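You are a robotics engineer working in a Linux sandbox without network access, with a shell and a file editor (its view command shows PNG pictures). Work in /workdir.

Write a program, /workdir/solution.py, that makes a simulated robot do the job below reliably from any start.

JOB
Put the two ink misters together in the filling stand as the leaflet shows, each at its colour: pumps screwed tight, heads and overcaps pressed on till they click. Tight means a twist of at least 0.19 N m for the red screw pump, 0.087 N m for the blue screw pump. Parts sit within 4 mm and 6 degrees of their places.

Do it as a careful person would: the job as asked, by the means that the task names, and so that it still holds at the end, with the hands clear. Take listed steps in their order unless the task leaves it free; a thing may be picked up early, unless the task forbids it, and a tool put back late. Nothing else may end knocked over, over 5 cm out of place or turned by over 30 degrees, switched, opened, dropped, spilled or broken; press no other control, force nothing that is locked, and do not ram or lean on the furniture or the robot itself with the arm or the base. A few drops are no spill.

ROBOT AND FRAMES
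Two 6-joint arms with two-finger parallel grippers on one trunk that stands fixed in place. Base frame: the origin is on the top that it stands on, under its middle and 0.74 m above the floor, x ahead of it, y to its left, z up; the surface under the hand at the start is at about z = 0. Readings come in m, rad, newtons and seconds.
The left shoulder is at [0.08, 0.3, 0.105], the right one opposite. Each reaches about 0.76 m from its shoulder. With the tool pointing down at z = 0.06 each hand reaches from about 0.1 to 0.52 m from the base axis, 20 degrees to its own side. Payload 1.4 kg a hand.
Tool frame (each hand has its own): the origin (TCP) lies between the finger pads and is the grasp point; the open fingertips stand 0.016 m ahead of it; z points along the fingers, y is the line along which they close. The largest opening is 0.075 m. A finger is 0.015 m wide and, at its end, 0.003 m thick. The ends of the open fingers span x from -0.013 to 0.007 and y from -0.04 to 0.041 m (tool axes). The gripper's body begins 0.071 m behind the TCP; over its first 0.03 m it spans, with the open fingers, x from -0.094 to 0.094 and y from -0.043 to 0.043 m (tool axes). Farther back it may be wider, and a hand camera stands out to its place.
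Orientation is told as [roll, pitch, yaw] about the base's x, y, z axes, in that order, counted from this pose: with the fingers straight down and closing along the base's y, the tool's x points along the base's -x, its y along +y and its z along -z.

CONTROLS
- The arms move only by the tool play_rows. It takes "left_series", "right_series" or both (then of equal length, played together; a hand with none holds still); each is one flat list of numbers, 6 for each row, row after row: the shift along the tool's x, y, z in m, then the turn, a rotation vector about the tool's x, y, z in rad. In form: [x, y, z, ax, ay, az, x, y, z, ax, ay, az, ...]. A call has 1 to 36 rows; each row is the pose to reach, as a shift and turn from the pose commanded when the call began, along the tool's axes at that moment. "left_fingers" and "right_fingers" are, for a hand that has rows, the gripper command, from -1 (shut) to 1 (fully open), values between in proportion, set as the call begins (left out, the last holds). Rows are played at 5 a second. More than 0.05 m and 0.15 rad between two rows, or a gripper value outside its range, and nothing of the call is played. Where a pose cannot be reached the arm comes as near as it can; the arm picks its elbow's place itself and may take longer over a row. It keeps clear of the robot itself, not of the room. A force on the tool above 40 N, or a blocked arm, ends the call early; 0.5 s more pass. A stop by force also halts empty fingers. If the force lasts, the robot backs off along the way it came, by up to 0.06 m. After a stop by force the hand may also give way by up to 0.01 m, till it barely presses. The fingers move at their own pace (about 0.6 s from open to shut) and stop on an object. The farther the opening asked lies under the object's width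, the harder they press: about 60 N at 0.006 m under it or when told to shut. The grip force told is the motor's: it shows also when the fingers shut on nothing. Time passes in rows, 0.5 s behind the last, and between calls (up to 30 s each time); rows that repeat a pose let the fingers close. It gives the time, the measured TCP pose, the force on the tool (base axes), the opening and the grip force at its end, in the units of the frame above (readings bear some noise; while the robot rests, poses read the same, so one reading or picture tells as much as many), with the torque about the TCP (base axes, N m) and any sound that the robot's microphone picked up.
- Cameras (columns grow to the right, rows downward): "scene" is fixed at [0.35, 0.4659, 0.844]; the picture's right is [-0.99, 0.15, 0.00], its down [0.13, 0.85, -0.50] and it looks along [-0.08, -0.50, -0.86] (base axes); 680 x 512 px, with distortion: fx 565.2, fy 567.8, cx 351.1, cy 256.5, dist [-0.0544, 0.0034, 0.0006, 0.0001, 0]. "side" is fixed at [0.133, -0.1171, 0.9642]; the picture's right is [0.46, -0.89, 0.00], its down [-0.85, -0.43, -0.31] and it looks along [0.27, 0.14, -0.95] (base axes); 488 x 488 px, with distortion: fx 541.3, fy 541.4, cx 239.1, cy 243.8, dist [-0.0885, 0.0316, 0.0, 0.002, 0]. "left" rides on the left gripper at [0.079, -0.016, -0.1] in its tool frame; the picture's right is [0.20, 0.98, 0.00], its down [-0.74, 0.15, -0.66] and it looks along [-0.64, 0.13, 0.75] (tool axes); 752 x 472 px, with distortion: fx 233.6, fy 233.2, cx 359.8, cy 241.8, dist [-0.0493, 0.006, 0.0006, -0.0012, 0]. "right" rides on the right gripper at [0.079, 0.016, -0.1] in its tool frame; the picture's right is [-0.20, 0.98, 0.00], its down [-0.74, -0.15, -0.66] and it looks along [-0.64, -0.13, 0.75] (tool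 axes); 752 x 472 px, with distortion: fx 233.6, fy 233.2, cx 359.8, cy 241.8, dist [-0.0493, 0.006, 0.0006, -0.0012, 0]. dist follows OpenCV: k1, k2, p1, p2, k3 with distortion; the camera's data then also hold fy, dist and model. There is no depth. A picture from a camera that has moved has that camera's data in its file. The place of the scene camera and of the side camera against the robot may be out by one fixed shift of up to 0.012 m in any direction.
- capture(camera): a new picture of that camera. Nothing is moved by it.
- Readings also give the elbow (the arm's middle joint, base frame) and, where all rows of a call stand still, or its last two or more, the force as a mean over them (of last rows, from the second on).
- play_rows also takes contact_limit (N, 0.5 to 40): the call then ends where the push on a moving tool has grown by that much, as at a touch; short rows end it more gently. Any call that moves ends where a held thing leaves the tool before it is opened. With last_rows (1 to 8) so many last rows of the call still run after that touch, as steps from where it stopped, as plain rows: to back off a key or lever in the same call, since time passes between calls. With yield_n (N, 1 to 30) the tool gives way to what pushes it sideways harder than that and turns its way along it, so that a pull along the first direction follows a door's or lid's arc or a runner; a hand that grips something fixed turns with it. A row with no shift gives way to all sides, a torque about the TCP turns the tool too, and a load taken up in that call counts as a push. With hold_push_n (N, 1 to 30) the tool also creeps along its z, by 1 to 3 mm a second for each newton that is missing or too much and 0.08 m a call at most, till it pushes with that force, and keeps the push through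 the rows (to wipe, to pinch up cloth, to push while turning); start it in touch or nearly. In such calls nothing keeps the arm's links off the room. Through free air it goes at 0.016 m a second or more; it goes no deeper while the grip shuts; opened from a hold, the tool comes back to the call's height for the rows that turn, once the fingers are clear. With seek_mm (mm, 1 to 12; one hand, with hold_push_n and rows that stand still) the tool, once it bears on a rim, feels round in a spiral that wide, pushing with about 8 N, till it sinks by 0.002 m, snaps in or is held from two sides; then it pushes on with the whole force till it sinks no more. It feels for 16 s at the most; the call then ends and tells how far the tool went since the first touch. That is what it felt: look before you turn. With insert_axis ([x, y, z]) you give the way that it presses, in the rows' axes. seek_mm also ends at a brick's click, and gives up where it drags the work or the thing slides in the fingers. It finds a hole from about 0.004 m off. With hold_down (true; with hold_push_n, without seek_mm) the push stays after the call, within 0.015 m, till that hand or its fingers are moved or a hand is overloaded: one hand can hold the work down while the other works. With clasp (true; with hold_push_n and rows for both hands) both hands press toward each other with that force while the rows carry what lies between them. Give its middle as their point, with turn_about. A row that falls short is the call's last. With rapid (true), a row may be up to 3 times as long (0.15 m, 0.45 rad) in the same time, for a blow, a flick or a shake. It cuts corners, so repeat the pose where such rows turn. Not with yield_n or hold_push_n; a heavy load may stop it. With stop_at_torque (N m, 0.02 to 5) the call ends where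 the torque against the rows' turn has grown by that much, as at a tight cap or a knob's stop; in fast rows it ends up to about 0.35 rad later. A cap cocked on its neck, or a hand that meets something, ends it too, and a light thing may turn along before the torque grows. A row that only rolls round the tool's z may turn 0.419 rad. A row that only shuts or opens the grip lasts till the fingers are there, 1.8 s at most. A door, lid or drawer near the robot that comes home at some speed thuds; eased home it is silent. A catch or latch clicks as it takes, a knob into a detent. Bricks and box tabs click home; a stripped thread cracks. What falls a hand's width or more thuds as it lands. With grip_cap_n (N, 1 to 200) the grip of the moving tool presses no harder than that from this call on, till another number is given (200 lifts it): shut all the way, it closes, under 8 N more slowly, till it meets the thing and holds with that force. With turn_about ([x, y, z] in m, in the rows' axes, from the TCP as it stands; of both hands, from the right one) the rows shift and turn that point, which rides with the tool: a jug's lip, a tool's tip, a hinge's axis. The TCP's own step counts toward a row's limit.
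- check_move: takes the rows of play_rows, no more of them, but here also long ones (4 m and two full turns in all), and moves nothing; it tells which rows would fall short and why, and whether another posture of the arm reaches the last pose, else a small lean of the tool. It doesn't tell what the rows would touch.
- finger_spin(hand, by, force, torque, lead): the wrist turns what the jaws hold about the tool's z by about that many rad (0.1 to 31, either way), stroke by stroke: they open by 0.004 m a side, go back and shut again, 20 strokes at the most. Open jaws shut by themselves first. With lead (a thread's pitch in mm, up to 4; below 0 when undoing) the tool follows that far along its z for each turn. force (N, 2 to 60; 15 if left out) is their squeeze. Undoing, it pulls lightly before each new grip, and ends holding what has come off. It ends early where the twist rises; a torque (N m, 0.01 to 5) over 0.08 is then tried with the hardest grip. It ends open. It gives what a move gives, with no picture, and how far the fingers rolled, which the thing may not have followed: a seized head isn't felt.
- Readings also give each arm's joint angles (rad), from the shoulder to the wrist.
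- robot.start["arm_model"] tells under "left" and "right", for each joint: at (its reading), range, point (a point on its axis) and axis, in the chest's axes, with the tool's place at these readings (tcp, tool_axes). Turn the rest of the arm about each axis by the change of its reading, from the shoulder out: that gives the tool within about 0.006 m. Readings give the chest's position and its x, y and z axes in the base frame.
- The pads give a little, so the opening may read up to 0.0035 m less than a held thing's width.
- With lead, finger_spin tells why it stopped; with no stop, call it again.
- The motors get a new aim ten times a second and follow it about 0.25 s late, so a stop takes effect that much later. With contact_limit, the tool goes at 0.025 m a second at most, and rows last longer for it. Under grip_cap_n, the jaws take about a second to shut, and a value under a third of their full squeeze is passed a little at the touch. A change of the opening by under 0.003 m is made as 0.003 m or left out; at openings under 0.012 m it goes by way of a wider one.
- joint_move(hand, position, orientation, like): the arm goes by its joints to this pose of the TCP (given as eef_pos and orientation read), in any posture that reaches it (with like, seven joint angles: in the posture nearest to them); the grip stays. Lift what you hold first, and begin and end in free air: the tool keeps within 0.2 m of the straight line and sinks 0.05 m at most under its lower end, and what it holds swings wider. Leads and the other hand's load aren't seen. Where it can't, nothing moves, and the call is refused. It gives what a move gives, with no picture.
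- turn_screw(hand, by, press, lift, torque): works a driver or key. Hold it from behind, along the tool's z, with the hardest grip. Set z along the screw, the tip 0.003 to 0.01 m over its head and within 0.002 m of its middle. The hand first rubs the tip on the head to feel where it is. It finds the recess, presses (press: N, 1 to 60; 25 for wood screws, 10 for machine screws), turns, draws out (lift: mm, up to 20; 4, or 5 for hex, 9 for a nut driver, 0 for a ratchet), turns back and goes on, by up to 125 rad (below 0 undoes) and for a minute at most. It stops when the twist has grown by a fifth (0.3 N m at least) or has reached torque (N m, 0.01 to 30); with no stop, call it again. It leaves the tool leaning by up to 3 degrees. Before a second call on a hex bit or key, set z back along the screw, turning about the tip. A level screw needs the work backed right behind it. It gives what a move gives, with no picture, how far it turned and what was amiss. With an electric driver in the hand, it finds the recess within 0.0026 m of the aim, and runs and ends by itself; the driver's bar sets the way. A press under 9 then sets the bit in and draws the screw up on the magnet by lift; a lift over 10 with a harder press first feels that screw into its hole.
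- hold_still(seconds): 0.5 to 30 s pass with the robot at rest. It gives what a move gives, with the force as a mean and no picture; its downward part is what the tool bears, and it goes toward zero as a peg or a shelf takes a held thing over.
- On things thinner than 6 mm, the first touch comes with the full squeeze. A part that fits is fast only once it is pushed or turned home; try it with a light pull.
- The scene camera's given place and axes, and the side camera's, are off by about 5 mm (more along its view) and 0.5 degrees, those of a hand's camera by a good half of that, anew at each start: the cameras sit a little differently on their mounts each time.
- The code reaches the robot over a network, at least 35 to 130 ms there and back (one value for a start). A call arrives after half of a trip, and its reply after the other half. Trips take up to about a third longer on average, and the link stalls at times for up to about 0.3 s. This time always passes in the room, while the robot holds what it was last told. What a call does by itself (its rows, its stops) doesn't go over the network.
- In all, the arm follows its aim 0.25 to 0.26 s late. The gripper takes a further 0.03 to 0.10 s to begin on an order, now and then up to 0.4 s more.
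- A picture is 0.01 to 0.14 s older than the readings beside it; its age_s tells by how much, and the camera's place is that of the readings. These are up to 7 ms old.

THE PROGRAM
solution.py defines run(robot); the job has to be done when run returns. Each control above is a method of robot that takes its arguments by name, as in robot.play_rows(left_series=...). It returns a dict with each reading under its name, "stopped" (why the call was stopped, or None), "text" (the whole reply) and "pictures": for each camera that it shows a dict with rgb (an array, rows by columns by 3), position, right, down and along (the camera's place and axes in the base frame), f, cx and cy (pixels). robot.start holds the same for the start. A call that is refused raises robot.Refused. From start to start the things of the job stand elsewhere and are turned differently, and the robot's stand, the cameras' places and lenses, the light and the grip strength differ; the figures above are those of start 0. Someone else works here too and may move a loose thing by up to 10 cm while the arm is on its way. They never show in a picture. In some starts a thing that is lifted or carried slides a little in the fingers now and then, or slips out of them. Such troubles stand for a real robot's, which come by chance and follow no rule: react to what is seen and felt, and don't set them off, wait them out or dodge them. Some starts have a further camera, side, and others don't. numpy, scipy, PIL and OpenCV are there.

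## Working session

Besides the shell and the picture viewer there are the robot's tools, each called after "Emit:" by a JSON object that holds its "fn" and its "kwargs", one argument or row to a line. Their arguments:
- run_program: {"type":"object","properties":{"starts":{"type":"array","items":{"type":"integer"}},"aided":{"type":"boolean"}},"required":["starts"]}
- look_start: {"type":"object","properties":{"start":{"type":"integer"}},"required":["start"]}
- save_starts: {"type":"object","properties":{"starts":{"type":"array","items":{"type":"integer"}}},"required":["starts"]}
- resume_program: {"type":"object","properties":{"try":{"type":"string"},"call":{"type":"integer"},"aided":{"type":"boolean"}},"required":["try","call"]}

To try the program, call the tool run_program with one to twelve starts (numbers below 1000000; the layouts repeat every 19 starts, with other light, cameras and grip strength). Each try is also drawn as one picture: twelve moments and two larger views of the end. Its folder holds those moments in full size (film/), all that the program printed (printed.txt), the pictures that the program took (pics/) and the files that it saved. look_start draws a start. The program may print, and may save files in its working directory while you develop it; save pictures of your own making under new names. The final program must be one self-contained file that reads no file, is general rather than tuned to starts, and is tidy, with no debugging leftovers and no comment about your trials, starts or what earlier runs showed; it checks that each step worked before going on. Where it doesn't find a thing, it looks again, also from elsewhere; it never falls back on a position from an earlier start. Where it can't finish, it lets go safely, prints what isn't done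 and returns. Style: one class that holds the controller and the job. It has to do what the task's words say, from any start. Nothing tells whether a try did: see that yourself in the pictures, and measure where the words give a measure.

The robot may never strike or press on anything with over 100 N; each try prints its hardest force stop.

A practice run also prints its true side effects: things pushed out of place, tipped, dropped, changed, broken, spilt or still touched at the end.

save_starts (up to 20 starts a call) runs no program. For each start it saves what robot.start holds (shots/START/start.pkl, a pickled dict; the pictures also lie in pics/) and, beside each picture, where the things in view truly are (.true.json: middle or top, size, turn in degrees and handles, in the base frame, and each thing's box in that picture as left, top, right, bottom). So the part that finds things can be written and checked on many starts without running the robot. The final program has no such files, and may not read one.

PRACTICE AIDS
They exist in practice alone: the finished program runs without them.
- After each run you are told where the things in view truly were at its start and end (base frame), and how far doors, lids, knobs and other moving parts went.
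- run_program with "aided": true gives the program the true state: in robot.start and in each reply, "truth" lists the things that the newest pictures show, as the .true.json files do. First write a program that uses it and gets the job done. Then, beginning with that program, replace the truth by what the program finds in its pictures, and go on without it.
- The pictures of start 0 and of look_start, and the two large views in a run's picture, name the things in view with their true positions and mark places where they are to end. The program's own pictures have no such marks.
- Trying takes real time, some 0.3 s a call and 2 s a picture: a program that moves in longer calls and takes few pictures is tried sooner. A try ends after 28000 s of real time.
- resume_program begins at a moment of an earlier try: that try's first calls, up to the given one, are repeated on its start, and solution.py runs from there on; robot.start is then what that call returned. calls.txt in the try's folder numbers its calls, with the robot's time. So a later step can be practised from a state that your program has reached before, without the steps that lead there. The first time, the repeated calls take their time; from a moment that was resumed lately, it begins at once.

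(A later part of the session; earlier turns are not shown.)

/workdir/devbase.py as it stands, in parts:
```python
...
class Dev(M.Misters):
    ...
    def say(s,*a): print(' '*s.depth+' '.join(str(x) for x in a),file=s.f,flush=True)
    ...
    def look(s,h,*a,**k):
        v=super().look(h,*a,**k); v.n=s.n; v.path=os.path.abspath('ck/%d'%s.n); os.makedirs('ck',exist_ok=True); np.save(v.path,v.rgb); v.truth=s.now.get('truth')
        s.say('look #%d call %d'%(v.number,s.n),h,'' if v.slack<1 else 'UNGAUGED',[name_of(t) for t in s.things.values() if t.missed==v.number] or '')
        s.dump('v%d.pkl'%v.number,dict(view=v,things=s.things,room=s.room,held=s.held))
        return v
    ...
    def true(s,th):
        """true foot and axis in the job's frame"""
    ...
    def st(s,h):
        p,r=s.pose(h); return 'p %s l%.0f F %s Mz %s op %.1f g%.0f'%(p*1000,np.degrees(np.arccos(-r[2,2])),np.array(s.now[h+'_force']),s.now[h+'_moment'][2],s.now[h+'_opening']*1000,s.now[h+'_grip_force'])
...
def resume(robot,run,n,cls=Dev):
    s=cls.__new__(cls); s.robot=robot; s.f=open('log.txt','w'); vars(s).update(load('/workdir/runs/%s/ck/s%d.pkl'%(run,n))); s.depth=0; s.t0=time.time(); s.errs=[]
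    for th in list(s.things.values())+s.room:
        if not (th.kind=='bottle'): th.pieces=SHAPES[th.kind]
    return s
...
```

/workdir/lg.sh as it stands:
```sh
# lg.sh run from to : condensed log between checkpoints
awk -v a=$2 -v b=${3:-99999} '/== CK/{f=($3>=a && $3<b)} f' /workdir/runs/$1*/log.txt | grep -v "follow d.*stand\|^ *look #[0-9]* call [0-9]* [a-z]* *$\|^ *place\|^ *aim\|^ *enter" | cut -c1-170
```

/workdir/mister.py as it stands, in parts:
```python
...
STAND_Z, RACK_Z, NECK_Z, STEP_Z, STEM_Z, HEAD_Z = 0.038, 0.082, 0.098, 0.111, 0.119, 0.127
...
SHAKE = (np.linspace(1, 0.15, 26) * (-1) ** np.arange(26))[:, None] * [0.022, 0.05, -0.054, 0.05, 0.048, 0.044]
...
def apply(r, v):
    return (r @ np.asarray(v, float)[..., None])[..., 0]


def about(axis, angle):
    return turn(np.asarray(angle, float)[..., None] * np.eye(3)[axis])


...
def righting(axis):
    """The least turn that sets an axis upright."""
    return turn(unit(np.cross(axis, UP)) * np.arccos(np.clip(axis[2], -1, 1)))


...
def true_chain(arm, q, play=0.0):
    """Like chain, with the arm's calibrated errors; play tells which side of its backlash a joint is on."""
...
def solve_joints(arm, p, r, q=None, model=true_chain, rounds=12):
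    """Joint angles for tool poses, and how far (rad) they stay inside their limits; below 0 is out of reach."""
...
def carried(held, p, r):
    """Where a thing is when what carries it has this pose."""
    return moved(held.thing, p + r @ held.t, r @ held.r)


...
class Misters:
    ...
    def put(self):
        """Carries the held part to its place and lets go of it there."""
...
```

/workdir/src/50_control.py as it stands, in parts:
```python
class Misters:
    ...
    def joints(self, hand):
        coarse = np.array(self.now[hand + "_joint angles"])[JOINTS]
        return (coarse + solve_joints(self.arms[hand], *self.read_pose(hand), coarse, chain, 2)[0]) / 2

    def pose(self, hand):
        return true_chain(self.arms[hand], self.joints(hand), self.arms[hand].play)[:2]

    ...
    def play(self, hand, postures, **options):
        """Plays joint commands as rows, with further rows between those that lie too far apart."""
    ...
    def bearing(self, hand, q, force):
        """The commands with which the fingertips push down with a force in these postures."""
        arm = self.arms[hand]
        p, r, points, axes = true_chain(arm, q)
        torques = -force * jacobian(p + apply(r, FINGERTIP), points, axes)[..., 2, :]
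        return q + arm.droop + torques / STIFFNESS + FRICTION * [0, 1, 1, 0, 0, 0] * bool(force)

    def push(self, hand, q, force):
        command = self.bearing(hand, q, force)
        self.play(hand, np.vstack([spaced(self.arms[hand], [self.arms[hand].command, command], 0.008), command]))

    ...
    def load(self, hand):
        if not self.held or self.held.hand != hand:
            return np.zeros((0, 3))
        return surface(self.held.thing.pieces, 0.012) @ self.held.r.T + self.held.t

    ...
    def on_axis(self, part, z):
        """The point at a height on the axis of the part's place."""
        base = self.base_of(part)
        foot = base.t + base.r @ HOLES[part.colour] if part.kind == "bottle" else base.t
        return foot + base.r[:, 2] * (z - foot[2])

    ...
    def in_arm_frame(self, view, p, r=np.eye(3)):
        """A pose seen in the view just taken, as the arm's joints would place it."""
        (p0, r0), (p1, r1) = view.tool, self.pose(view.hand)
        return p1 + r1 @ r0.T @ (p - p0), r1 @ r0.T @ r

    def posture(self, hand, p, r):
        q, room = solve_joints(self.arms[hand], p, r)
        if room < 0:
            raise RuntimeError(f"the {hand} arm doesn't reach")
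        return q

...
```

```bash
cd /workdir && sh lg.sh 034_start4 105 190 | grep -v "^ *glide\|^ *fly" | cut -c1-175 | head -70; ls runs | tail -20
```

```text
== CK 105 t=234 real 261 red pump
put
   hold sup 0.72 /57 red pump [283.5 147.9 185.3] t1.1 TRUE [283.3 148.  185.5] t1 y-49
   follow d [ 0.1 -0.5  0. ] sup 0.88 red bottle [286.7 146.   12. ] t0.0 TRUE [287.1 146.2  12. ] t0 y-97
   hold sup 0.71 /59 red pump [285.4 145.7 166.8] t0.7 TRUE [285.3 146.  166.5] t1 y-49
   follow d [ 0. -0.  0.] sup 0.85 red bottle [286.7 146.   12. ] t0.0 TRUE [287.1 146.2  12. ] t0 y-97
  swing 113 right [39.1 -0.3 73.2] 0.01483 p [284.7 143.6 177.6] l30 F [0.3 0.3 1.6] Mz -0.04 op 25.5 g15
   hold SLID [1.  0.7 1.8] [ 0.   0.3 -0.1] sup 0.72 /59 red pump [285.7 146.4 156.4] t0.5 TRUE [285.3 146.  156.5] t1 y-49
   follow d [-0.1  0.1  0. ] sup 0.89 red bottle [286.6 146.1  12. ] t0.0 TRUE [287.1 146.2  12. ] t0 y-97
   hold SLID [-1.3  0.1 -1.9] [-0.  -0.2  0. ] sup 0.70 /45 red pump [286.5 145.8 104.4] t1.0 TRUE [286.3 146.  104.5] t1 y-48
   follow d [0.1 0.  0. ] sup 0.88 red bottle [286.8 146.1  12. ] t0.0 TRUE [287.1 146.2  12. ] t0 y-97
  swing 121 right [ 7.   0.4 18.6] 0.01138 p [284.7 143.6 117.4] l31 F [-1.3 -2.9 -0.6] Mz -0.04 op 25.5 g15
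  push 122 right . 7 p [283.1 143.8 116.5] l30 F [-0.5  0.1  6.7] Mz -0.02 op 25.5 g15
  push 123 right . 0 p [285.6 143.5 119.4] l31 F [-1.2 -0.6 -1. ] Mz -0.01 op 25.5 g14
  swing 125 right [ 7.   0.4 18.6] -0.008 p [286.1 143.5 123.1] l31 F [0.2 0.7 0. ] Mz -0.03 op 25.5 g15
   hold SLID [-1.4 -0.2 -2.5] [ 0.  -0.3 -0. ] sup 0.69 /43 red pump [287.4 146.9 105.5] t1.1 TRUE [287.5 146.8 105.5] t2 y-48
   follow d [-0. -0.  0.] sup 0.88 red bottle [286.7 146.   12. ] t0.0 TRUE [287.1 146.2  12. ] t0 y-97
   hold SLID [ 1.5 -0.   2.5] [-0.   0.3 -0. ] sup 0.68 /45 red pump [285.9 145.3 100.9] t0.4 TRUE [286.3 146.  101.5] t1 y-48
   follow d [ 0.  -0.1  0. ] sup 0.87 red bottle [286.7 145.9  12. ] t0.1 TRUE [287.1 146.2  12. ] t0 y-97
   hold sup 0.69 /46 red pump [286.9 144.4 103.4] t0.6 TRUE [287.3 145.  103.5] t1 y-48
   follow d [-0.1  0.1  0. ] sup 0.87 red bottle [286.7 146.   12. ] t0.1 TRUE [287.1 146.2  12. ] t0 y-97
   hold sup 0.68 /43 red pump [286.  145.5 105.1] t0.9 TRUE [286.5 145.8 105.5] t2 y-48
   follow d [-0.1 -0.1  0. ] sup 0.88 red bottle [286.6 145.9  12. ] t0.1 TRUE [287.1 146.2  12. ] t0 y-97
  swing 138 right [ 7.1 -0.2 18.6] 0.0121 p [284.6 143.8 117.9] l31 F [-0.8 -2.2  1.7] Mz -0.02 op 25.5 g14
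  push 139 right . 7 p [284.2 143.3 115.9] l30 F [0.4 0.1 9.1] Mz -0.03 op 25.5 g14
  push 140 right . 0 p [286.3 144.4 117.7] l31 F [0.7 2.  1.1] Mz -0.01 op 25.5 g14
  swing 142 right [ 7.1 -0.2 18.6] -0.008 p [285.6 143.6 122.6] l31 F [ 0.  -0.4 -1.3] Mz -0.03 op 25.5 g14
   hold sup 0.64 0.64 0.60 0.54 0.47 /44 red pump [287.6 146.2 103. ] t1.0 TRUE [288.5 146.8 103.5] t2 y-48
   follow d [ 0.3 -0.2  0. ] sup 0.87 red bottle [286.9 145.8  12. ] t0.1 TRUE [287.1 146.2  12. ] t0 y-95
   hold sup 0.69 /45 red pump [287.1 148.  100.4] t0.4 TRUE [287.3 148.  100.5] t1 y-48
   follow d [ 0. -0.  0.] sup 0.88 red bottle [287.  145.8  12. ] t0.1 TRUE [287.1 146.2  12. ] t0 y-95
   hold sup 0.71 /45 red pump [287.9 146.7 105.6] t0.8 TRUE [288.5 146.8 105.5] t2 y-48
   follow d [ 0. -0.  0.] sup 0.88 red bottle [287.  145.8  12. ] t0.1 TRUE [287.1 146.2  12. ] t0 y-95
  swing 152 right [ 7.1 -0.  18.5] 0.01258 p [286.5 144.1 117.6] l30 F [-1.5 -2.6  1.2] Mz -0.01 op 25.5 g14
  push 153 right . 7 p [286.  142.8 116.2] l30 F [ 0.  -0.2  8. ] Mz 0.02 op 25.5 g15
  push 154 right . 0 p [286.6 143.9 118. ] l30 F [-1.1 -1.5 -1.8] Mz 0.01 op 25.5 g14
  swing 156 right [ 7.1 -0.  18.5] -0.008 p [286.4 143.8 127.5] l31 F [0.1 1.7 0.2] Mz 0.01 op 25.5 g14
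   hold sup 0.71 /51 red pump [288.  146.9 108.3] t1.0 TRUE [288.3 147.  108.5] t1 y-48
   follow d [0.1 0.1 0. ] sup 0.89 red bottle [287.1 145.9  12. ] t0.1 TRUE [287.1 146.2  12. ] t0 y-95
   hold sup 0.67 0.68 0.55 0.52 0.14 /44 red pump [285.4 146.8 103.5] t0.7 TRUE [285.3 147.  103.5] t1 y-48
   follow d [-0. -0.  0.] sup 0.89 red bottle [287.1 145.9  12. ] t0.1 TRUE [287.1 146.2  12. ] t0 y-95
  swing 162 right [ 7.2  0.1 18.9] 0.01053 p [285.5 145.1 117.8] l30 F [-1.6 -3.8  1.5] Mz 0.0 op 25.5 g15
  push 163 right . 7 p [284.5 144.  116.4] l30 F [0.2 0.4 9.4] Mz 0.0 op 25.5 g14
  push 164 right . 0 p [285.1 144.7 117.8] l30 F [-0.6  0.   0.8] Mz -0.01 op 25.5 g16
  swing 166 right [ 7.2  0.1 18.9] -0.008 p [285.2 144.5 126.6] l31 F [0.7 1.6 0.5] Mz -0.04 op 25.5 g16
   hold sup 0.70 /49 red pump [286.3 147.9 107.3] t1.2 TRUE [286.3 148.  107.5] t1 y-48
   follow d [0.2 0.2 0. ] sup 0.89 red bottle [287.2 146.1  12. ] t0.1 TRUE [287.1 146.2  12. ] t0 y-95
   hold sup 0.69 /46 red pump [288.3 145.1 102. ] t0.4 TRUE [288.3 145.  102.5] t1 y-48
   follow d [ 0.1 -0.1  0. ] sup 0.87 red bottle [287.4 146.   12.1] t0.1 TRUE [287.1 146.2  12. ] t0 y-95
  swing 172 right [ 7.4  0.  18.5] 0.008962 p [287.3 142.3 118. ] l30 F [0.2 0.2 1.3] Mz -0.01 op 25.5 g16
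  push 173 right . 7 p [286.2 142.5 116. ] l30 F [0.4 0.5 8.4] Mz -0.02 op 25.5 g16
  push 174 right . 0 p [286.7 142.7 118.5] l30 F [ 0.3  0.  -1. ] Mz 0.01 op 25.5 g16
  swing 176 right [ 7.4  0.  18.5] -0.008 p [286.2 142.8 127.1] l31 F [ 0.   1.5 -0.9] Mz 0.0 op 25.5 g15
!!  the red pump doesn't go in
recover
== CK 177 t=462 real 465 red pump
put
   hold sup 0.71 /56 red pump [288.  146.2 189.5] t1.6 TRUE [288.5 146.8 189.5] t2 y-48
   follow d [ 0.  -0.4  0. ] sup 0.87 red bottle [287.4 145.7  12.1] t0.1 TRUE [288.1 146.2  12. ] t0 y-95
   hold sup 0.71 /57 red pump [287.4 145.4 168.1] t1.0 TRUE [287.3 146.  168.5] t1 y-48
   follow d [-0.  0.  0.] sup 0.85 red bottle [287.4 145.7  12.1] t0.1 TRUE [288.1 146.2  12. ] t0 y-95
  swing 184 right [39.  -0.2 73.1] 0.01607 p [287.5 144.8 168.2] l29 F [-1.3 -2.5 -1.7] Mz 0.0 op 25.5 g16
   hold sup 0.74 /57 red pump [288.6 147.4 148.1] t1.4 TRUE [288.3 147.  148.5] t1 y-48
   follow d [-0. -0.  0.] sup 0.87 red bottle [287.4 145.7  12.1] t0.1 TRUE [288.1 146.2  12. ] t0 y-95
   hold sup 0.66 0.65 0.64 0.57 0.25 /46 red pump [286.9 145.9 105.3] t0.7 TRUE [287.3 146.  105.5] t1 y-48
   follow d [0.  0.1 0. ] sup 0.89 red bottle [287.4 145.7  12.1] t0.1 TRUE [288.1 146.2  12. ] t0 y-95
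  swing 192 right [ 7.4  0.1 18.6] 0.01226 p [286.  143.6 117.5] l30 F [-0.4 -1.9  1.7] Mz -0.01 op 25.5 g16
  push 193 right . 7 p [286.  144.1 116.3] l30 F [1.2 1.4 8.8] Mz 0.0 op 25.5 g16
  push 194 right . 0 p [286.4 145.2 117.7] l31 F [-0.5 -0.9  0.3] Mz 0.01 op 25.5 g16
  swing 196 right [ 7.4  0.1 18.6] -0.008 p [286.9 143.1 128.4] l32 F [ 0.6  1.8 -0.1] Mz -0.04 op 25.5 g16
023_start8
024_start0
025_start0
026_start0
027_start0
028_start0
029_start0
030_start0
031_start0
032_start1
032_start2
032_start3
033_start11
034_start11
034_start4
034_start5
034_start6
034_start7
034_start8
035_start11
```

```bash
cd /workdir && python3 -c "
import json
T=json.load(open('shots/4/pics/000_scene.true.json')) if __import__('os').path.exists('shots/4/pics/000_scene.true.json') else None
print(json.dumps(T)[:3500])
"; ls shots/4 shots/4/pics
```

```text
{"time_s": 0.0, "things": [{"name": "filling stand", "centre": [0.275, 0.1, 0.023], "size": [0.17, 0.08, 0.03], "yaw": -90.0, "tilt": 0, "foot_top_z": [0.008, 0.038], "box": [225, 222, 343, 287]}, {"name": "red spray bottle", "centre": [0.401, 0.299, 0.051], "size": [0.035, 0.035, 0.086], "yaw": -66.0, "tilt": 0, "foot_top_z": [0.008, 0.094], "box": [151, 144, 185, 183]}, {"name": "blue spray bottle", "centre": [0.333, 0.106, 0.051], "size": [0.035, 0.035, 0.086], "yaw": 1.0, "tilt": 0, "foot_top_z": [0.008, 0.094], "box": [271, 197, 297, 227]}, {"name": "red screw pump", "centre": [0.375, -0.173, 0.066], "size": [0.027, 0.027, 0.093], "yaw": -90.0, "tilt": 0, "foot_top_z": [0.019, 0.112], "box": [462, 183, 482, 210]}, {"name": "red spray head", "centre": [0.258, -0.068, 0.015], "size": [0.014, 0.014, 0.013], "yaw": 2.0, "tilt": 0, "foot_top_z": [0.008, 0.021], "box": [388, 271, 398, 282]}, {"name": "red overcap", "centre": [0.331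, 0.306, 0.021], "size": [0.026, 0.026, 0.031], "yaw": -93.0, "tilt": 90, "foot_top_z": [0.008, 0.034], "box": [148, 198, 173, 222]}, {"name": "blue screw pump", "centre": [0.375, -0.107, 0.066], "size": [0.027, 0.027, 0.093], "yaw": -90.0, "tilt": 0, "foot_top_z": [0.019, 0.112], "box": [418, 179, 438, 207]}, {"name": "blue spray head", "centre": [0.283, 0.248, 0.015], "size": [0.014, 0.014, 0.013], "yaw": -70.0, "tilt": 0, "foot_top_z": [0.008, 0.021], "box": [187, 238, 198, 249]}, {"name": "blue overcap", "centre": [0.367, 0.0, 0.021], "size": [0.026, 0.026, 0.031], "yaw": -53.0, "tilt": 90, "foot_top_z": [0.008, 0.034], "box": [344, 193, 365, 217]}, {"name": "pump rack", "centre": [0.375, -0.14, 0.045], "size": [0.15, 0.07, 0.074], "yaw": -90.0, "tilt": 0, "foot_top_z": [0.008, 0.082], "box": [395, 176, 500, 235]}, {"name": "mister project board", "centre": [0.305, 0.1, 0.004], "size": [0.84, 0.34, 0.008], "yaw": -90.0, "tilt": 0, "foot_top_z": [0.0, 0.008], "box": [6, 125, 554, 370]}, {"name": "mister leaflet", "centre": [0.575, 0.1, 0.133], "size": [0.42, 0.193, 0.265], "yaw": -90.0, "tilt": 0, "foot_top_z": [0.0, 0.265], "box": [151, -14, 453, 151]}, {"name": "folded teal t-shirt", "centre": [0.276, -0.704, 0.01], "size": [0.18, 0.199, 0.02], "yaw": -91.0, "tilt": 0, "foot_top_z": [-0.002, 0.022]}, {"name": "folded teal t-shirt", "centre": [0.271, -0.709, 0.03], "size": [0.18, 0.199, 0.02], "yaw": -89.0, "tilt": 0, "foot_top_z": [0.018, 0.043]}]}
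shots/4:
pics
start.pkl

shots/4/pics:
000_left.json
000_left.png
000_left.true.json
000_right.json
000_right.png
000_right.true.json
000_scene.json
000_scene.png
000_scene.true.json
000_side.json
000_side.png
000_side.true.json
```

```bash
cd /workdir && cat > solution.py <<'F'
import sys; sys.path.insert(0,'/workdir')
from devbase import *
class X(Dev):
    def rep(s,hand,tag):
        v=s.look(hand,free=False); T={t['name']:t for t in v.truth}
        s.say('   TRUTH',tag,*[(T[n]['centre'],T[n]['tilt'],T[n]['yaw'],T[n]['foot_top_z']) for n in ('red screw pump','red spray bottle') if n in T],'est',carried(s.held,*v.tool).t*1000)
        return T['red screw pump']['foot_top_z'][1]<0.1262
    def press(s,hand,forces):
        q=s.joints(hand)
        done=s.rep(hand,'swing')
        for f in (7,12,17):
            if not done:
                s.push(hand,q,f); done=s.rep(hand,f)
        if not done:
            c=s.bearing(hand,q,9)
            s.play(hand,np.vstack([c,c+0.5*SHAKE[:20],c])); done=s.rep(hand,'shake')
        if not done:
            p,r=true_chain(s.arms[hand],q)[:2]; part=carried(s.held,p,r)
            for a in (0.2,-0.2):
                R=about(2,np.linspace(0,a,4)); way=solve_joints(s.arms[hand],part.t+apply(R,p-part.t),R@r)[0]
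                s.play(hand,s.bearing(hand,way,9)); done=s.rep(hand,'twist %s'%a)
        s.push(hand,q,0)
def run(robot):
    run,n=('034_start4',105) if robot.start['time_s']>230 and robot.start['time_s']<240 else ('034_start6',118)
    print(run,robot.start['time_s'])
    s=resume(robot,run,n,X); s.current=s.things['pump','red']
    try: s.put()
    except RuntimeError as e: print(e)
F
grep "CK 118" runs/034_start6/log.txt
```

```text
== CK 118 t=272 real 289 red pump
```

Emit:
{"fn": "resume_program", "kwargs": {
  "try": "034_start4",
  "call": 105,
  "aided": true
}}

```text
start 4: the program ran to its end; ended at 307 s after 25 calls; force stops 0; side effects: none; picture: runs/036_start4/film.png
truly, at the start (base frame, m): filling stand middle [0.275, 0.1, 0.023], turned -90.0 degrees; red spray bottle middle [0.401, 0.299, 0.051], turned -66.0 degrees; blue spray bottle middle [0.333, 0.106, 0.051], turned 1.0 degrees; red screw pump middle [0.375, -0.173, 0.066], turned -90.0 degrees; red spray head middle [0.258, -0.068, 0.015], turned 2.0 degrees; red overcap middle [0.331, 0.306, 0.021], turned -93.0 degrees; blue screw pump middle [0.375, -0.107, 0.066], turned -90.0 degrees; blue spray head middle [0.283, 0.248, 0.015], turned -70.0 degrees; blue overcap middle [0.367, 0.0, 0.021], turned -53.0 degrees; pump rack middle [0.375, -0.14, 0.045], turned -90.0 degrees; mister project board middle [0.305, 0.1, 0.004], turned -90.0 degrees; mister leaflet middle [0.575, 0.1, 0.133], turned -90.0 degrees; folded teal t-shirt middle [0.276, -0.704, 0.01], turned -91.0 degrees; folded teal t-shirt middle [0.271, -0.709, 0.03], turned -89.0 degrees
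truly, at the end (base frame, m): filling stand middle [0.275, 0.1, 0.023], turned -90.0 degrees; red spray bottle middle [0.282, 0.146, 0.055], turned -97.0 degrees; blue spray bottle middle [0.282, 0.056, 0.055], turned -18.0 degrees; red screw pump middle [0.282, 0.146, 0.078], turned -48.0 degrees; red spray head middle [0.258, -0.068, 0.015], turned 2.0 degrees; red overcap middle [0.331, 0.306, 0.021], turned -93.0 degrees; blue screw pump middle [0.375, -0.107, 0.066], turned -90.0 degrees; blue spray head middle [0.283, 0.248, 0.015], turned -70.0 degrees; blue overcap middle [0.367, 0.0, 0.021], turned -53.0 degrees; mister project board middle [0.305, 0.1, 0.004], turned -90.0 degrees; mister leaflet middle [0.575, 0.1, 0.133], turned -90.0 degrees; pump rack middle [0.375, -0.14, 0.045], turned -90.0 degrees
034_start4 233.7
```

Emit:
{"fn": "resume_program", "kwargs": {
  "try": "034_start6",
  "call": 118,
  "aided": true
}}

```text
start 6: the program ran to its end; ended at 318 s after 20 calls; force stops 0; side effects: none; picture: runs/037_start6/film.png
truly, at the start (base frame, m): filling stand middle [0.325, 0.0, 0.023], turned -90.0 degrees; red spray bottle middle [0.46, 0.023, 0.051], turned -136.0 degrees; blue spray bottle middle [0.399, 0.195, 0.051], turned -1.0 degrees; red screw pump middle [0.425, -0.273, 0.066], turned -90.0 degrees; red spray head middle [0.301, -0.163, 0.015], turned -24.0 degrees; red overcap middle [0.319, 0.176, 0.021], turned -30.0 degrees; blue screw pump middle [0.425, -0.207, 0.066], turned -90.0 degrees; blue spray head middle [0.338, 0.115, 0.015], turned 17.0 degrees; blue overcap middle [0.389, -0.054, 0.021], turned 5.0 degrees; pump rack middle [0.425, -0.24, 0.045], turned -90.0 degrees;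 mister project board middle [0.355, 0.0, 0.004], turned -90.0 degrees; mister leaflet middle [0.629, 0.02, 0.133], turned -89.0 degrees
truly, at the end (base frame, m): filling stand middle [0.325, 0.0, 0.023], turned -90.0 degrees; red spray bottle middle [0.332, 0.044, 0.055], turned -96.0 degrees; blue spray bottle middle [0.333, -0.044, 0.055], turned -22.0 degrees; red screw pump middle [0.332, 0.044, 0.078], turned -40.0 degrees; red spray head middle [0.301, -0.163, 0.014], turned -24.0 degrees; red overcap middle [0.318, 0.173, 0.02], turned -119.0 degrees; blue screw pump middle [0.425, -0.207, 0.066], turned -90.0 degrees; blue spray head middle [0.338, 0.115, 0.014], turned 17.0 degrees; blue overcap middle [0.389, -0.057, 0.02], turned -84.0 degrees; mister project board middle [0.355, 0.0, 0.004], turned -90.0 degrees; mister leaflet middle [0.629, 0.02, 0.133], turned -89.0 degrees; pump rack middle [0.425, -0.24, 0.045], turned -90.0 degrees
034_start6 272.4
```

```bash
cd /workdir && grep -h "TRUTH\|push\|swing\|^ *\[" runs/036_start4/log.txt runs/037_start6/log.txt | cut -c1-220
```

```text
  swing 117 right [39.   0.  73.1] 0.01546 p [285.1 143.7 176.2] l30 F [-0.7 -1.5 -1.3] Mz 0.02 op 25.5 g15
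  swing 124 right [ 7.3  0.2 18.6] 0.0113 p [286.3 142.7 114.4] l30 F [-0.4 -1.7  0. ] Mz 0.02 op 25.5 g15
     TRUTH swing ([0.282, 0.146, 0.078], 0, -49.0, [0.032, 0.125]) ([0.282, 0.146, 0.055], 0, -98.0, [0.012, 0.098]) est [286.5 145.9  94.9]
  push 126 right . 0 p [286.  143.1 114.5] l30 F [-0.8 -1.3 -0.8] Mz -0.04 op 25.5 g14
  swing 124 right [37.2 -0.3 73.6] 0.015 p [324.1  41.5 173.8] l29 F [-1.5 -1.3  0.5] Mz -0.04 op 26.5 g15
  swing 132 right [ 5.5 -0.1 19.1] 0.00969 p [324.3  40.3 115. ] l30 F [0.1 0.6 0.3] Mz 0.0 op 26.5 g15
     TRUTH swing ([0.331, 0.043, 0.08], 0, -40.0, [0.033, 0.126]) ([0.332, 0.044, 0.055], 0, -96.0, [0.012, 0.098]) est [327.2  44.1  95.9]
  push 134 right . 0 p [324.9  39.7 115.4] l30 F [-0.4  0.7 -0.2] Mz -0.04 op 26.5 g15
```

```bash
cd /workdir && python3 - <<'E'
s=open('solution.py').read()
s=s.replace("    def press(s,hand,forces):","""    def aim(s,hand,part,z,tol,height=0.0,offset=(0,0,0)):
        return super().aim(hand,part,z,tol,height,np.array(offset)+(height==0)*np.array([-0.0004,0.0011,0]))
    def press(s,hand,forces):""")
open('solution.py','w').write(s)
E
```

```text
(no output)
```

Emit:
{"fn": "resume_program", "kwargs": {
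  "try": "034_start4",
  "call": 105,
  "aided": true
}}

```text
start 4: the program ran to its end; ended at 384 s after 63 calls; force stops 0; side effects: none; picture: runs/038_start4/film.png
truly, at the start (base frame, m): filling stand middle [0.275, 0.1, 0.023], turned -90.0 degrees; red spray bottle middle [0.401, 0.299, 0.051], turned -66.0 degrees; blue spray bottle middle [0.333, 0.106, 0.051], turned 1.0 degrees; red screw pump middle [0.375, -0.173, 0.066], turned -90.0 degrees; red spray head middle [0.258, -0.068, 0.015], turned 2.0 degrees; red overcap middle [0.331, 0.306, 0.021], turned -93.0 degrees; blue screw pump middle [0.375, -0.107, 0.066], turned -90.0 degrees; blue spray head middle [0.283, 0.248, 0.015], turned -70.0 degrees; blue overcap middle [0.367, 0.0, 0.021], turned -53.0 degrees; pump rack middle [0.375, -0.14, 0.045], turned -90.0 degrees; mister project board middle [0.305, 0.1, 0.004], turned -90.0 degrees; mister leaflet middle [0.575, 0.1, 0.133], turned -90.0 degrees; folded teal t-shirt middle [0.276, -0.704, 0.01], turned -91.0 degrees; folded teal t-shirt middle [0.271, -0.709, 0.03], turned -89.0 degrees
truly, at the end (base frame, m): filling stand middle [0.275, 0.1, 0.023], turned -90.0 degrees; red spray bottle middle [0.284, 0.146, 0.055], turned -87.0 degrees; blue spray bottle middle [0.282, 0.056, 0.055], turned -18.0 degrees; red screw pump middle [0.284, 0.146, 0.078], turned -48.0 degrees; red spray head middle [0.258, -0.068, 0.015], turned 2.0 degrees; red overcap middle [0.331, 0.306, 0.021], turned -93.0 degrees; blue screw pump middle [0.375, -0.107, 0.066], turned -90.0 degrees; blue spray head middle [0.283, 0.248, 0.015], turned -70.0 degrees; blue overcap middle [0.367, 0.0, 0.021], turned -53.0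 degrees; mister project board middle [0.305, 0.1, 0.004], turned -90.0 degrees; mister leaflet middle [0.575, 0.1, 0.133], turned -90.0 degrees; pump rack middle [0.375, -0.14, 0.045], turned -90.0 degrees
034_start4 233.7
```

Emit:
{"fn": "resume_program", "kwargs": {
  "try": "034_start6",
  "call": 118,
  "aided": true
}}

```text
start 6: the program ran to its end; ended at 409 s after 56 calls; force stops 0; side effects: none; picture: runs/039_start6/film.png
truly, at the start (base frame, m): filling stand middle [0.325, 0.0, 0.023], turned -90.0 degrees; red spray bottle middle [0.46, 0.023, 0.051], turned -136.0 degrees; blue spray bottle middle [0.399, 0.195, 0.051], turned -1.0 degrees; red screw pump middle [0.425, -0.273, 0.066], turned -90.0 degrees; red spray head middle [0.301, -0.163, 0.015], turned -24.0 degrees; red overcap middle [0.319, 0.176, 0.021], turned -30.0 degrees; blue screw pump middle [0.425, -0.207, 0.066], turned -90.0 degrees; blue spray head middle [0.338, 0.115, 0.015], turned 17.0 degrees; blue overcap middle [0.389, -0.054, 0.021], turned 5.0 degrees; pump rack middle [0.425, -0.24, 0.045], turned -90.0 degrees; mister project board middle [0.355, 0.0, 0.004], turned -90.0 degrees; mister leaflet middle [0.629, 0.02, 0.133], turned -89.0 degrees
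truly, at the end (base frame, m): filling stand middle [0.325, 0.0, 0.023], turned -90.0 degrees; red spray bottle middle [0.333, 0.045, 0.055], turned -94.0 degrees; blue spray bottle middle [0.333, -0.044, 0.055], turned -22.0 degrees; red screw pump middle [0.333, 0.045, 0.078], turned -25.0 degrees; red spray head middle [0.301, -0.163, 0.014], turned -24.0 degrees; red overcap middle [0.318, 0.173, 0.02], turned -119.0 degrees; blue screw pump middle [0.425, -0.207, 0.066], turned -90.0 degrees; blue spray head middle [0.338, 0.115, 0.014], turned 17.0 degrees; blue overcap middle [0.389, -0.057, 0.02], turned -84.0 degrees; mister project board middle [0.355, 0.0, 0.004], turned -90.0 degrees; mister leaflet middle [0.629, 0.02, 0.133], turned -89.0 degrees; pump rack middle [0.425, -0.24, 0.045], turned -90.0 degrees
034_start6 272.4
```

```bash
cd /workdir && grep -h "TRUTH\|push\|swing\|^ *\[" runs/038_start4/log.txt runs/039_start6/log.txt | cut -c1-220
```

```text
  swing 120 right [39.4 -0.1 73. ] 0.01506 p [285.  144.1 172. ] l29 F [-1.5 -2.  -0.6] Mz -0.02 op 25.5 g14
  swing 128 right [ 6.9 -0.2 19.1] 0.01216 p [284.8 144.  117.4] l30 F [-1.8 -3.6 -0.3] Mz 0.03 op 25.5 g14
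     TRUTH swing ([0.28, 0.147, 0.082], 0, -48.0, [0.035, 0.128]) ([0.282, 0.146, 0.055], 0, -97.0, [0.012, 0.098]) est [286.2 147.1  98.3]
  push 130 right . 7 p [283.8 144.2 116.4] l30 F [0.9 0.6 8.8] Mz -0.03 op 25.5 g14
     TRUTH 7 ([0.281, 0.147, 0.081], 0, -48.0, [0.035, 0.128]) ([0.282, 0.146, 0.055], 0, -97.0, [0.012, 0.098]) est [286.6 147.6  97.8]
  push 132 right . 12 p [283.8 143.  114.6] l30 F [-0.1  0.4 11.7] Mz 0.01 op 25.5 g14
     TRUTH 12 ([0.281, 0.147, 0.081], 0, -48.0, [0.035, 0.128]) ([0.282, 0.146, 0.055], 1, -97.0, [0.011, 0.098]) est [286.5 147.1  97.6]
  push 134 right . 17 p [282.3 142.5 112.6] l29 F [-1.3 -1.4 17.7] Mz -0.03 op 25.5 g15
     TRUTH 17 ([0.282, 0.147, 0.081], 2, -48.0, [0.034, 0.128]) ([0.283, 0.146, 0.055], 1, -97.0, [0.011, 0.098]) est [287.  147.4  97.2]
     TRUTH shake ([0.282, 0.147, 0.081], 2, -48.0, [0.034, 0.128]) ([0.283, 0.146, 0.055], 1, -97.0, [0.011, 0.098]) est [287.  147.4  97.3]
     TRUTH twist 0.2 ([0.283, 0.146, 0.081], 3, -38.0, [0.033, 0.128]) ([0.283, 0.146, 0.055], 1, -94.0, [0.011, 0.098]) est [288.  146.9  96.8]
     TRUTH twist -0.2 ([0.284, 0.145, 0.081], 2, -58.0, [0.034, 0.128]) ([0.284, 0.145, 0.055], 1, -98.0, [0.011, 0.099]) est [288.7 146.8  97.2]
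  push 142 right . 0 p [286.2 144.2 116.6] l30 F [0.3 0.7 1.5] Mz -0.06 op 25.5 g15
  swing 144 right [ 6.9 -0.2 19.1] -0.008 p [283.7 145.3 121.8] l31 F [ 0.1  2.  -0.6] Mz -0.04 op 25.5 g15
  swing 150 right [ 6.8  0.2 18.4] 0.01224 p [286.1 144.4 116.8] l30 F [-1.5 -3.7  0.2] Mz 0.01 op 25.5 g15
     TRUTH swing ([0.283, 0.147, 0.082], 2, -48.0, [0.035, 0.129]) ([0.284, 0.147, 0.055], 1, -97.0, [0.012, 0.098]) est [287.2 147.8  98.5]
  push 152 right . 7 p [284.4 145.2 115.7] l30 F [0.7 0.4 8.4] Mz 0.03 op 25.5 g15
     TRUTH 7 ([0.283, 0.147, 0.081], 2, -48.0, [0.034, 0.128]) ([0.284, 0.146, 0.055], 1, -96.0, [0.011, 0.098]) est [288.1 148.1  97.7]
  push 154 right . 12 p [284.  144.4 114.2] l30 F [ 0.1 -0.4 11.5] Mz -0.01 op 25.5 g15
     TRUTH 12 ([0.284, 0.147, 0.081], 2, -48.0, [0.034, 0.128]) ([0.284, 0.147, 0.055], 1, -96.0, [0.011, 0.098]) est [288.2 148.2  97.6]
  push 156 right . 17 p [284.4 142.6 112.5] l29 F [-0.4  0.5 17.5] Mz -0.02 op 25.5 g15
     TRUTH 17 ([0.284, 0.147, 0.081], 2, -48.0, [0.034, 0.128]) ([0.284, 0.146, 0.055], 1, -96.0, [0.011, 0.098]) est [287.9 147.8  97.9]
     TRUTH shake ([0.284, 0.147, 0.081], 2, -48.0, [0.034, 0.128]) ([0.285, 0.146, 0.055], 1, -96.0, [0.011, 0.098]) est [288.3 147.7  97.6]
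     TRUTH twist 0.2 ([0.285, 0.146, 0.081], 3, -38.0, [0.033, 0.128]) ([0.285, 0.146, 0.055], 1, -93.0, [0.011, 0.098]) est [288.9 146.6  97.1]
     TRUTH twist -0.2 ([0.284, 0.146, 0.078], 0, -58.0, [0.031, 0.125]) ([0.284, 0.146, 0.055], 0, -93.0, [0.012, 0.098]) est [289.  146.2  94.3]
  push 164 right . 0 p [286.9 144.2 113.8] l30 F [-0.2  0.4  1.4] Mz -0.04 op 25.5 g15
  swing 130 right [38.1  0.2 76.9] 0.01491 p [326.3  41.6 172.3] l28 F [-0.3 -2.2 -2.5] Mz -0.03 op 25.4 g16
  swing 142 right [ 7.2  0.  21.9] 0.01278 p [324.4  42.7 120.9] l30 F [-0.8 -0.4  1.6] Mz -0.02 op 25.4 g17
     TRUTH swing ([0.331, 0.046, 0.082], 1, -24.0, [0.035, 0.128]) ([0.332, 0.044, 0.055], 0, -96.0, [0.012, 0.098]) est [327.3  46.2  98.4]
  push 144 right . 7 p [324.1  42.3 119.5] l29 F [ 0.1  1.3 10.2] Mz 0.01 op 25.4 g16
     TRUTH 7 ([0.332, 0.046, 0.081], 1, -24.0, [0.034, 0.128]) ([0.332, 0.044, 0.055], 1, -96.0, [0.012, 0.098]) est [327.5  46.8  98.1]
  push 146 right . 12 p [323.1  42.6 118.5] l29 F [-0.3  0.2 14.7] Mz 0.01 op 25.4 g16
     TRUTH 12 ([0.332, 0.045, 0.081], 1, -24.0, [0.034, 0.128]) ([0.332, 0.044, 0.055], 1, -96.0, [0.011, 0.098]) est [327.7  46.   98.3]
  push 148 right . 17 p [321.4  41.6 116.6] l29 F [-0.9 -0.1 16.5] Mz 0.01 op 25.4 g17
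     TRUTH 17 ([0.332, 0.045, 0.081], 2, -24.0, [0.034, 0.128]) ([0.332, 0.044, 0.055], 1, -96.0, [0.011, 0.098]) est [324.1  44.7  93.9]
     TRUTH shake ([0.333, 0.045, 0.081], 2, -24.0, [0.034, 0.128]) ([0.333, 0.044, 0.055], 1, -96.0, [0.011, 0.098]) est [327.3  45.3  95.9]
     TRUTH twist 0.2 ([0.332, 0.045, 0.081], 2, -14.0, [0.034, 0.128]) ([0.333, 0.044, 0.055], 1, -94.0, [0.011, 0.098]) est [327.6  46.4  97.7]
     TRUTH twist -0.2 ([0.334, 0.046, 0.081], 1, -34.0, [0.034, 0.128]) ([0.334, 0.044, 0.055], 1, -99.0, [0.011, 0.098]) est [329.6  46.7  97.9]
  push 156 right . 0 p [325.9  42.8 120.4] l30 F [-0.4  0.1  1.5] Mz -0.05 op 25.4 g16
  swing 158 right [ 7.2  0.  21.9] -0.008 p [325.1  43.  126.2] l31 F [-0.1 -0.6 -0.9] Mz -0.04 op 25.4 g16
  swing 164 right [ 7.1 -0.2 21.8] 0.01371 p [325.1  42.  120.6] l30 F [-1.8 -1.7  1.7] Mz 0.02 op 25.4 g16
     TRUTH swing ([0.333, 0.044, 0.082], 2, -25.0, [0.035, 0.129]) ([0.334, 0.045, 0.055], 1, -99.0, [0.012, 0.099]) est [328.3  45.4  98.1]
  push 166 right . 7 p [323.8  42.9 119.6] l30 F [0.3 0.3 6.7] Mz 0.02 op 25.4 g16
     TRUTH 7 ([0.333, 0.045, 0.082], 2, -25.0, [0.035, 0.129]) ([0.334, 0.045, 0.055], 1, -99.0, [0.011, 0.098]) est [328.8  45.5  98.4]
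  push 168 right . 12 p [322.8  40.6 114.7] l29 F [ 0.6  0.  13.6] Mz -0.01 op 25.7 g18
     TRUTH 12 ([0.333, 0.044, 0.078], 1, -25.0, [0.031, 0.125]) ([0.333, 0.044, 0.055], 0, -94.0, [0.011, 0.098]) est [328.1  44.1  94.3]
  push 170 right . 0 p [325.1  41.3 117.1] l29 F [-0.2 -0.7 -0.4] Mz 0.0 op 25.4 g17
```

```bash
cd /workdir && cat > solution.py <<'F'
import sys; sys.path.insert(0,'/workdir')
from devbase import *
class X(Dev):
    def rep(s,hand,tag):
        v=s.look(hand,free=False); T={t['name']:t for t in v.truth}
        s.say('   TRUTH',tag,*[(T[n]['centre'],T[n]['tilt'],T[n]['yaw'],T[n]['foot_top_z']) for n in ('red screw pump','red spray bottle') if n in T],'est',carried(s.held,*v.tool).t*1000, s.st(hand))
        return T['red screw pump']['foot_top_z'][1]<0.1262
    def aim(s,hand,part,z,tol,height=0.0,offset=(0,0,0)):
        return super().aim(hand,part,z,tol,height,np.array(offset)+(height==0)*np.array([-0.0004,0.0011,0]))
    def press(s,hand,forces):
        done=s.rep(hand,'swing'); arm=s.arms[hand]
        for k in range(6):
            if done: break
            view=s.views[-1]; part=s.held.thing
            p,r=s.pose(hand); target=s.in_arm_frame(view,s.on_axis(part,NECK_Z-0.002))[0]+np.array([-0.0004,0.0011,0])*0.7
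            up=righting(r@s.held.r[:,2])@r
            c=s.posture(hand,target-up@s.held.t,up)+arm.droop
            s.play(hand,np.vstack([c,c+SHAKE,c])); arm.play=np.zeros(6); done=s.rep(hand,'rattle')
        if not done: raise SystemExit
def run(robot):
    run,n=('034_start4',105) if robot.start['time_s']>230 and robot.start['time_s']<240 else ('034_start6',118)
    s=resume(robot,run,n,X); s.current=s.things['pump','red']
    try: s.put()
    except (RuntimeError,SystemExit) as e: print(e)
F
```

```text
(no output)
```

Emit:
{"fn": "resume_program", "kwargs": {
  "try": "034_start4",
  "call": 105,
  "aided": true
}}

```text
start 4: the program ran to its end; ended at 312 s after 25 calls; force stops 0; side effects: none; picture: runs/040_start4/film.png
truly, at the start (base frame, m): filling stand middle [0.275, 0.1, 0.023], turned -90.0 degrees; red spray bottle middle [0.401, 0.299, 0.051], turned -66.0 degrees; blue spray bottle middle [0.333, 0.106, 0.051], turned 1.0 degrees; red screw pump middle [0.375, -0.173, 0.066], turned -90.0 degrees; red spray head middle [0.258, -0.068, 0.015], turned 2.0 degrees; red overcap middle [0.331, 0.306, 0.021], turned -93.0 degrees; blue screw pump middle [0.375, -0.107, 0.066], turned -90.0 degrees; blue spray head middle [0.283, 0.248, 0.015], turned -70.0 degrees; blue overcap middle [0.367, 0.0, 0.021], turned -53.0 degrees; pump rack middle [0.375, -0.14, 0.045], turned -90.0 degrees; mister project board middle [0.305, 0.1, 0.004], turned -90.0 degrees; mister leaflet middle [0.575, 0.1, 0.133], turned -90.0 degrees; folded teal t-shirt middle [0.276, -0.704, 0.01], turned -91.0 degrees; folded teal t-shirt middle [0.271, -0.709, 0.03], turned -89.0 degrees
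truly, at the end (base frame, m): filling stand middle [0.275, 0.1, 0.023], turned -90.0 degrees; red spray bottle middle [0.282, 0.146, 0.055], turned -97.0 degrees; blue spray bottle middle [0.282, 0.056, 0.055], turned -18.0 degrees; red screw pump middle [0.282, 0.146, 0.078], turned -47.0 degrees; red spray head middle [0.258, -0.068, 0.015], turned 2.0 degrees; red overcap middle [0.331, 0.306, 0.021], turned -93.0 degrees; blue screw pump middle [0.375, -0.107, 0.066], turned -90.0 degrees; blue spray head middle [0.283, 0.248, 0.015], turned -70.0 degrees; blue overcap middle [0.367, 0.0, 0.021], turned -53.0 degrees; mister project board middle [0.305, 0.1, 0.004], turned -90.0 degrees; mister leaflet middle [0.575, 0.1, 0.133], turned -90.0 degrees; pump rack middle [0.375, -0.14, 0.045], turned -90.0 degrees
```

Emit:
{"fn": "resume_program", "kwargs": {
  "try": "034_start6",
  "call": 118,
  "aided": true
}}

```text
start 6: the program ran to its end; ended at 330 s after 23 calls; force stops 0; side effects: none; picture: runs/041_start6/film.png
truly, at the start (base frame, m): filling stand middle [0.325, 0.0, 0.023], turned -90.0 degrees; red spray bottle middle [0.46, 0.023, 0.051], turned -136.0 degrees; blue spray bottle middle [0.399, 0.195, 0.051], turned -1.0 degrees; red screw pump middle [0.425, -0.273, 0.066], turned -90.0 degrees; red spray head middle [0.301, -0.163, 0.015], turned -24.0 degrees; red overcap middle [0.319, 0.176, 0.021], turned -30.0 degrees; blue screw pump middle [0.425, -0.207, 0.066], turned -90.0 degrees; blue spray head middle [0.338, 0.115, 0.015], turned 17.0 degrees; blue overcap middle [0.389, -0.054, 0.021], turned 5.0 degrees; pump rack middle [0.425, -0.24, 0.045], turned -90.0 degrees; mister project board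 middle [0.355, 0.0, 0.004], turned -90.0 degrees; mister leaflet middle [0.629, 0.02, 0.133], turned -89.0 degrees
truly, at the end (base frame, m): filling stand middle [0.325, 0.0, 0.023], turned -90.0 degrees; red spray bottle middle [0.332, 0.045, 0.055], turned -97.0 degrees; blue spray bottle middle [0.333, -0.044, 0.055], turned -22.0 degrees; red screw pump middle [0.332, 0.045, 0.078], turned -40.0 degrees; red spray head middle [0.301, -0.163, 0.014], turned -24.0 degrees; red overcap middle [0.318, 0.173, 0.02], turned -119.0 degrees; blue screw pump middle [0.425, -0.207, 0.066], turned -90.0 degrees; blue spray head middle [0.338, 0.115, 0.014], turned 17.0 degrees; blue overcap middle [0.389, -0.057, 0.02], turned -84.0 degrees; mister project board middle [0.355, 0.0, 0.004], turned -90.0 degrees; mister leaflet middle [0.629, 0.02, 0.133], turned -89.0 degrees; pump rack middle [0.425, -0.24, 0.045], turned -90.0 degrees
```

```bash
cd /workdir && grep -h "TRUTH\|^ *\[" runs/040_start4/log.txt runs/041_start6/log.txt | cut -c1-260
```

```text
     TRUTH swing ([0.282, 0.146, 0.078], 1, -47.0, [0.032, 0.125]) ([0.282, 0.146, 0.055], 1, -97.0, [0.012, 0.098]) est [286.8 146.3  95.3] p [286.  143.5 114.7] l30 F [-1.3 -3.   2.3] Mz 0.03 op 25.5 g16
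     TRUTH swing ([0.331, 0.044, 0.08], 0, -40.0, [0.034, 0.127]) ([0.332, 0.044, 0.055], 0, -96.0, [0.012, 0.098]) est [326.8  44.5  96.9] p [324.4  40.4 116.1] l30 F [0.2 0.6 0.2] Mz 0.0 op 26.5 g15
     TRUTH rattle ([0.331, 0.044, 0.081], 1, -40.0, [0.034, 0.128]) ([0.332, 0.045, 0.058], 1, -96.0, [0.014, 0.101]) est [327.2  44.1  97.9] p [324.1  40.4 117. ] l30 F [0.3 1.3 0.3] Mz 0.01 op 26.5 g15
     TRUTH rattle ([0.331, 0.044, 0.079], 1, -40.0, [0.033, 0.126]) ([0.331, 0.044, 0.056], 1, -97.0, [0.013, 0.099]) est [326.7  44.6  95.9] p [323.6  40.7 115.3] l30 F [ 0.1 -0.2 -0.2] Mz 0.02 op 26.5 g15
```

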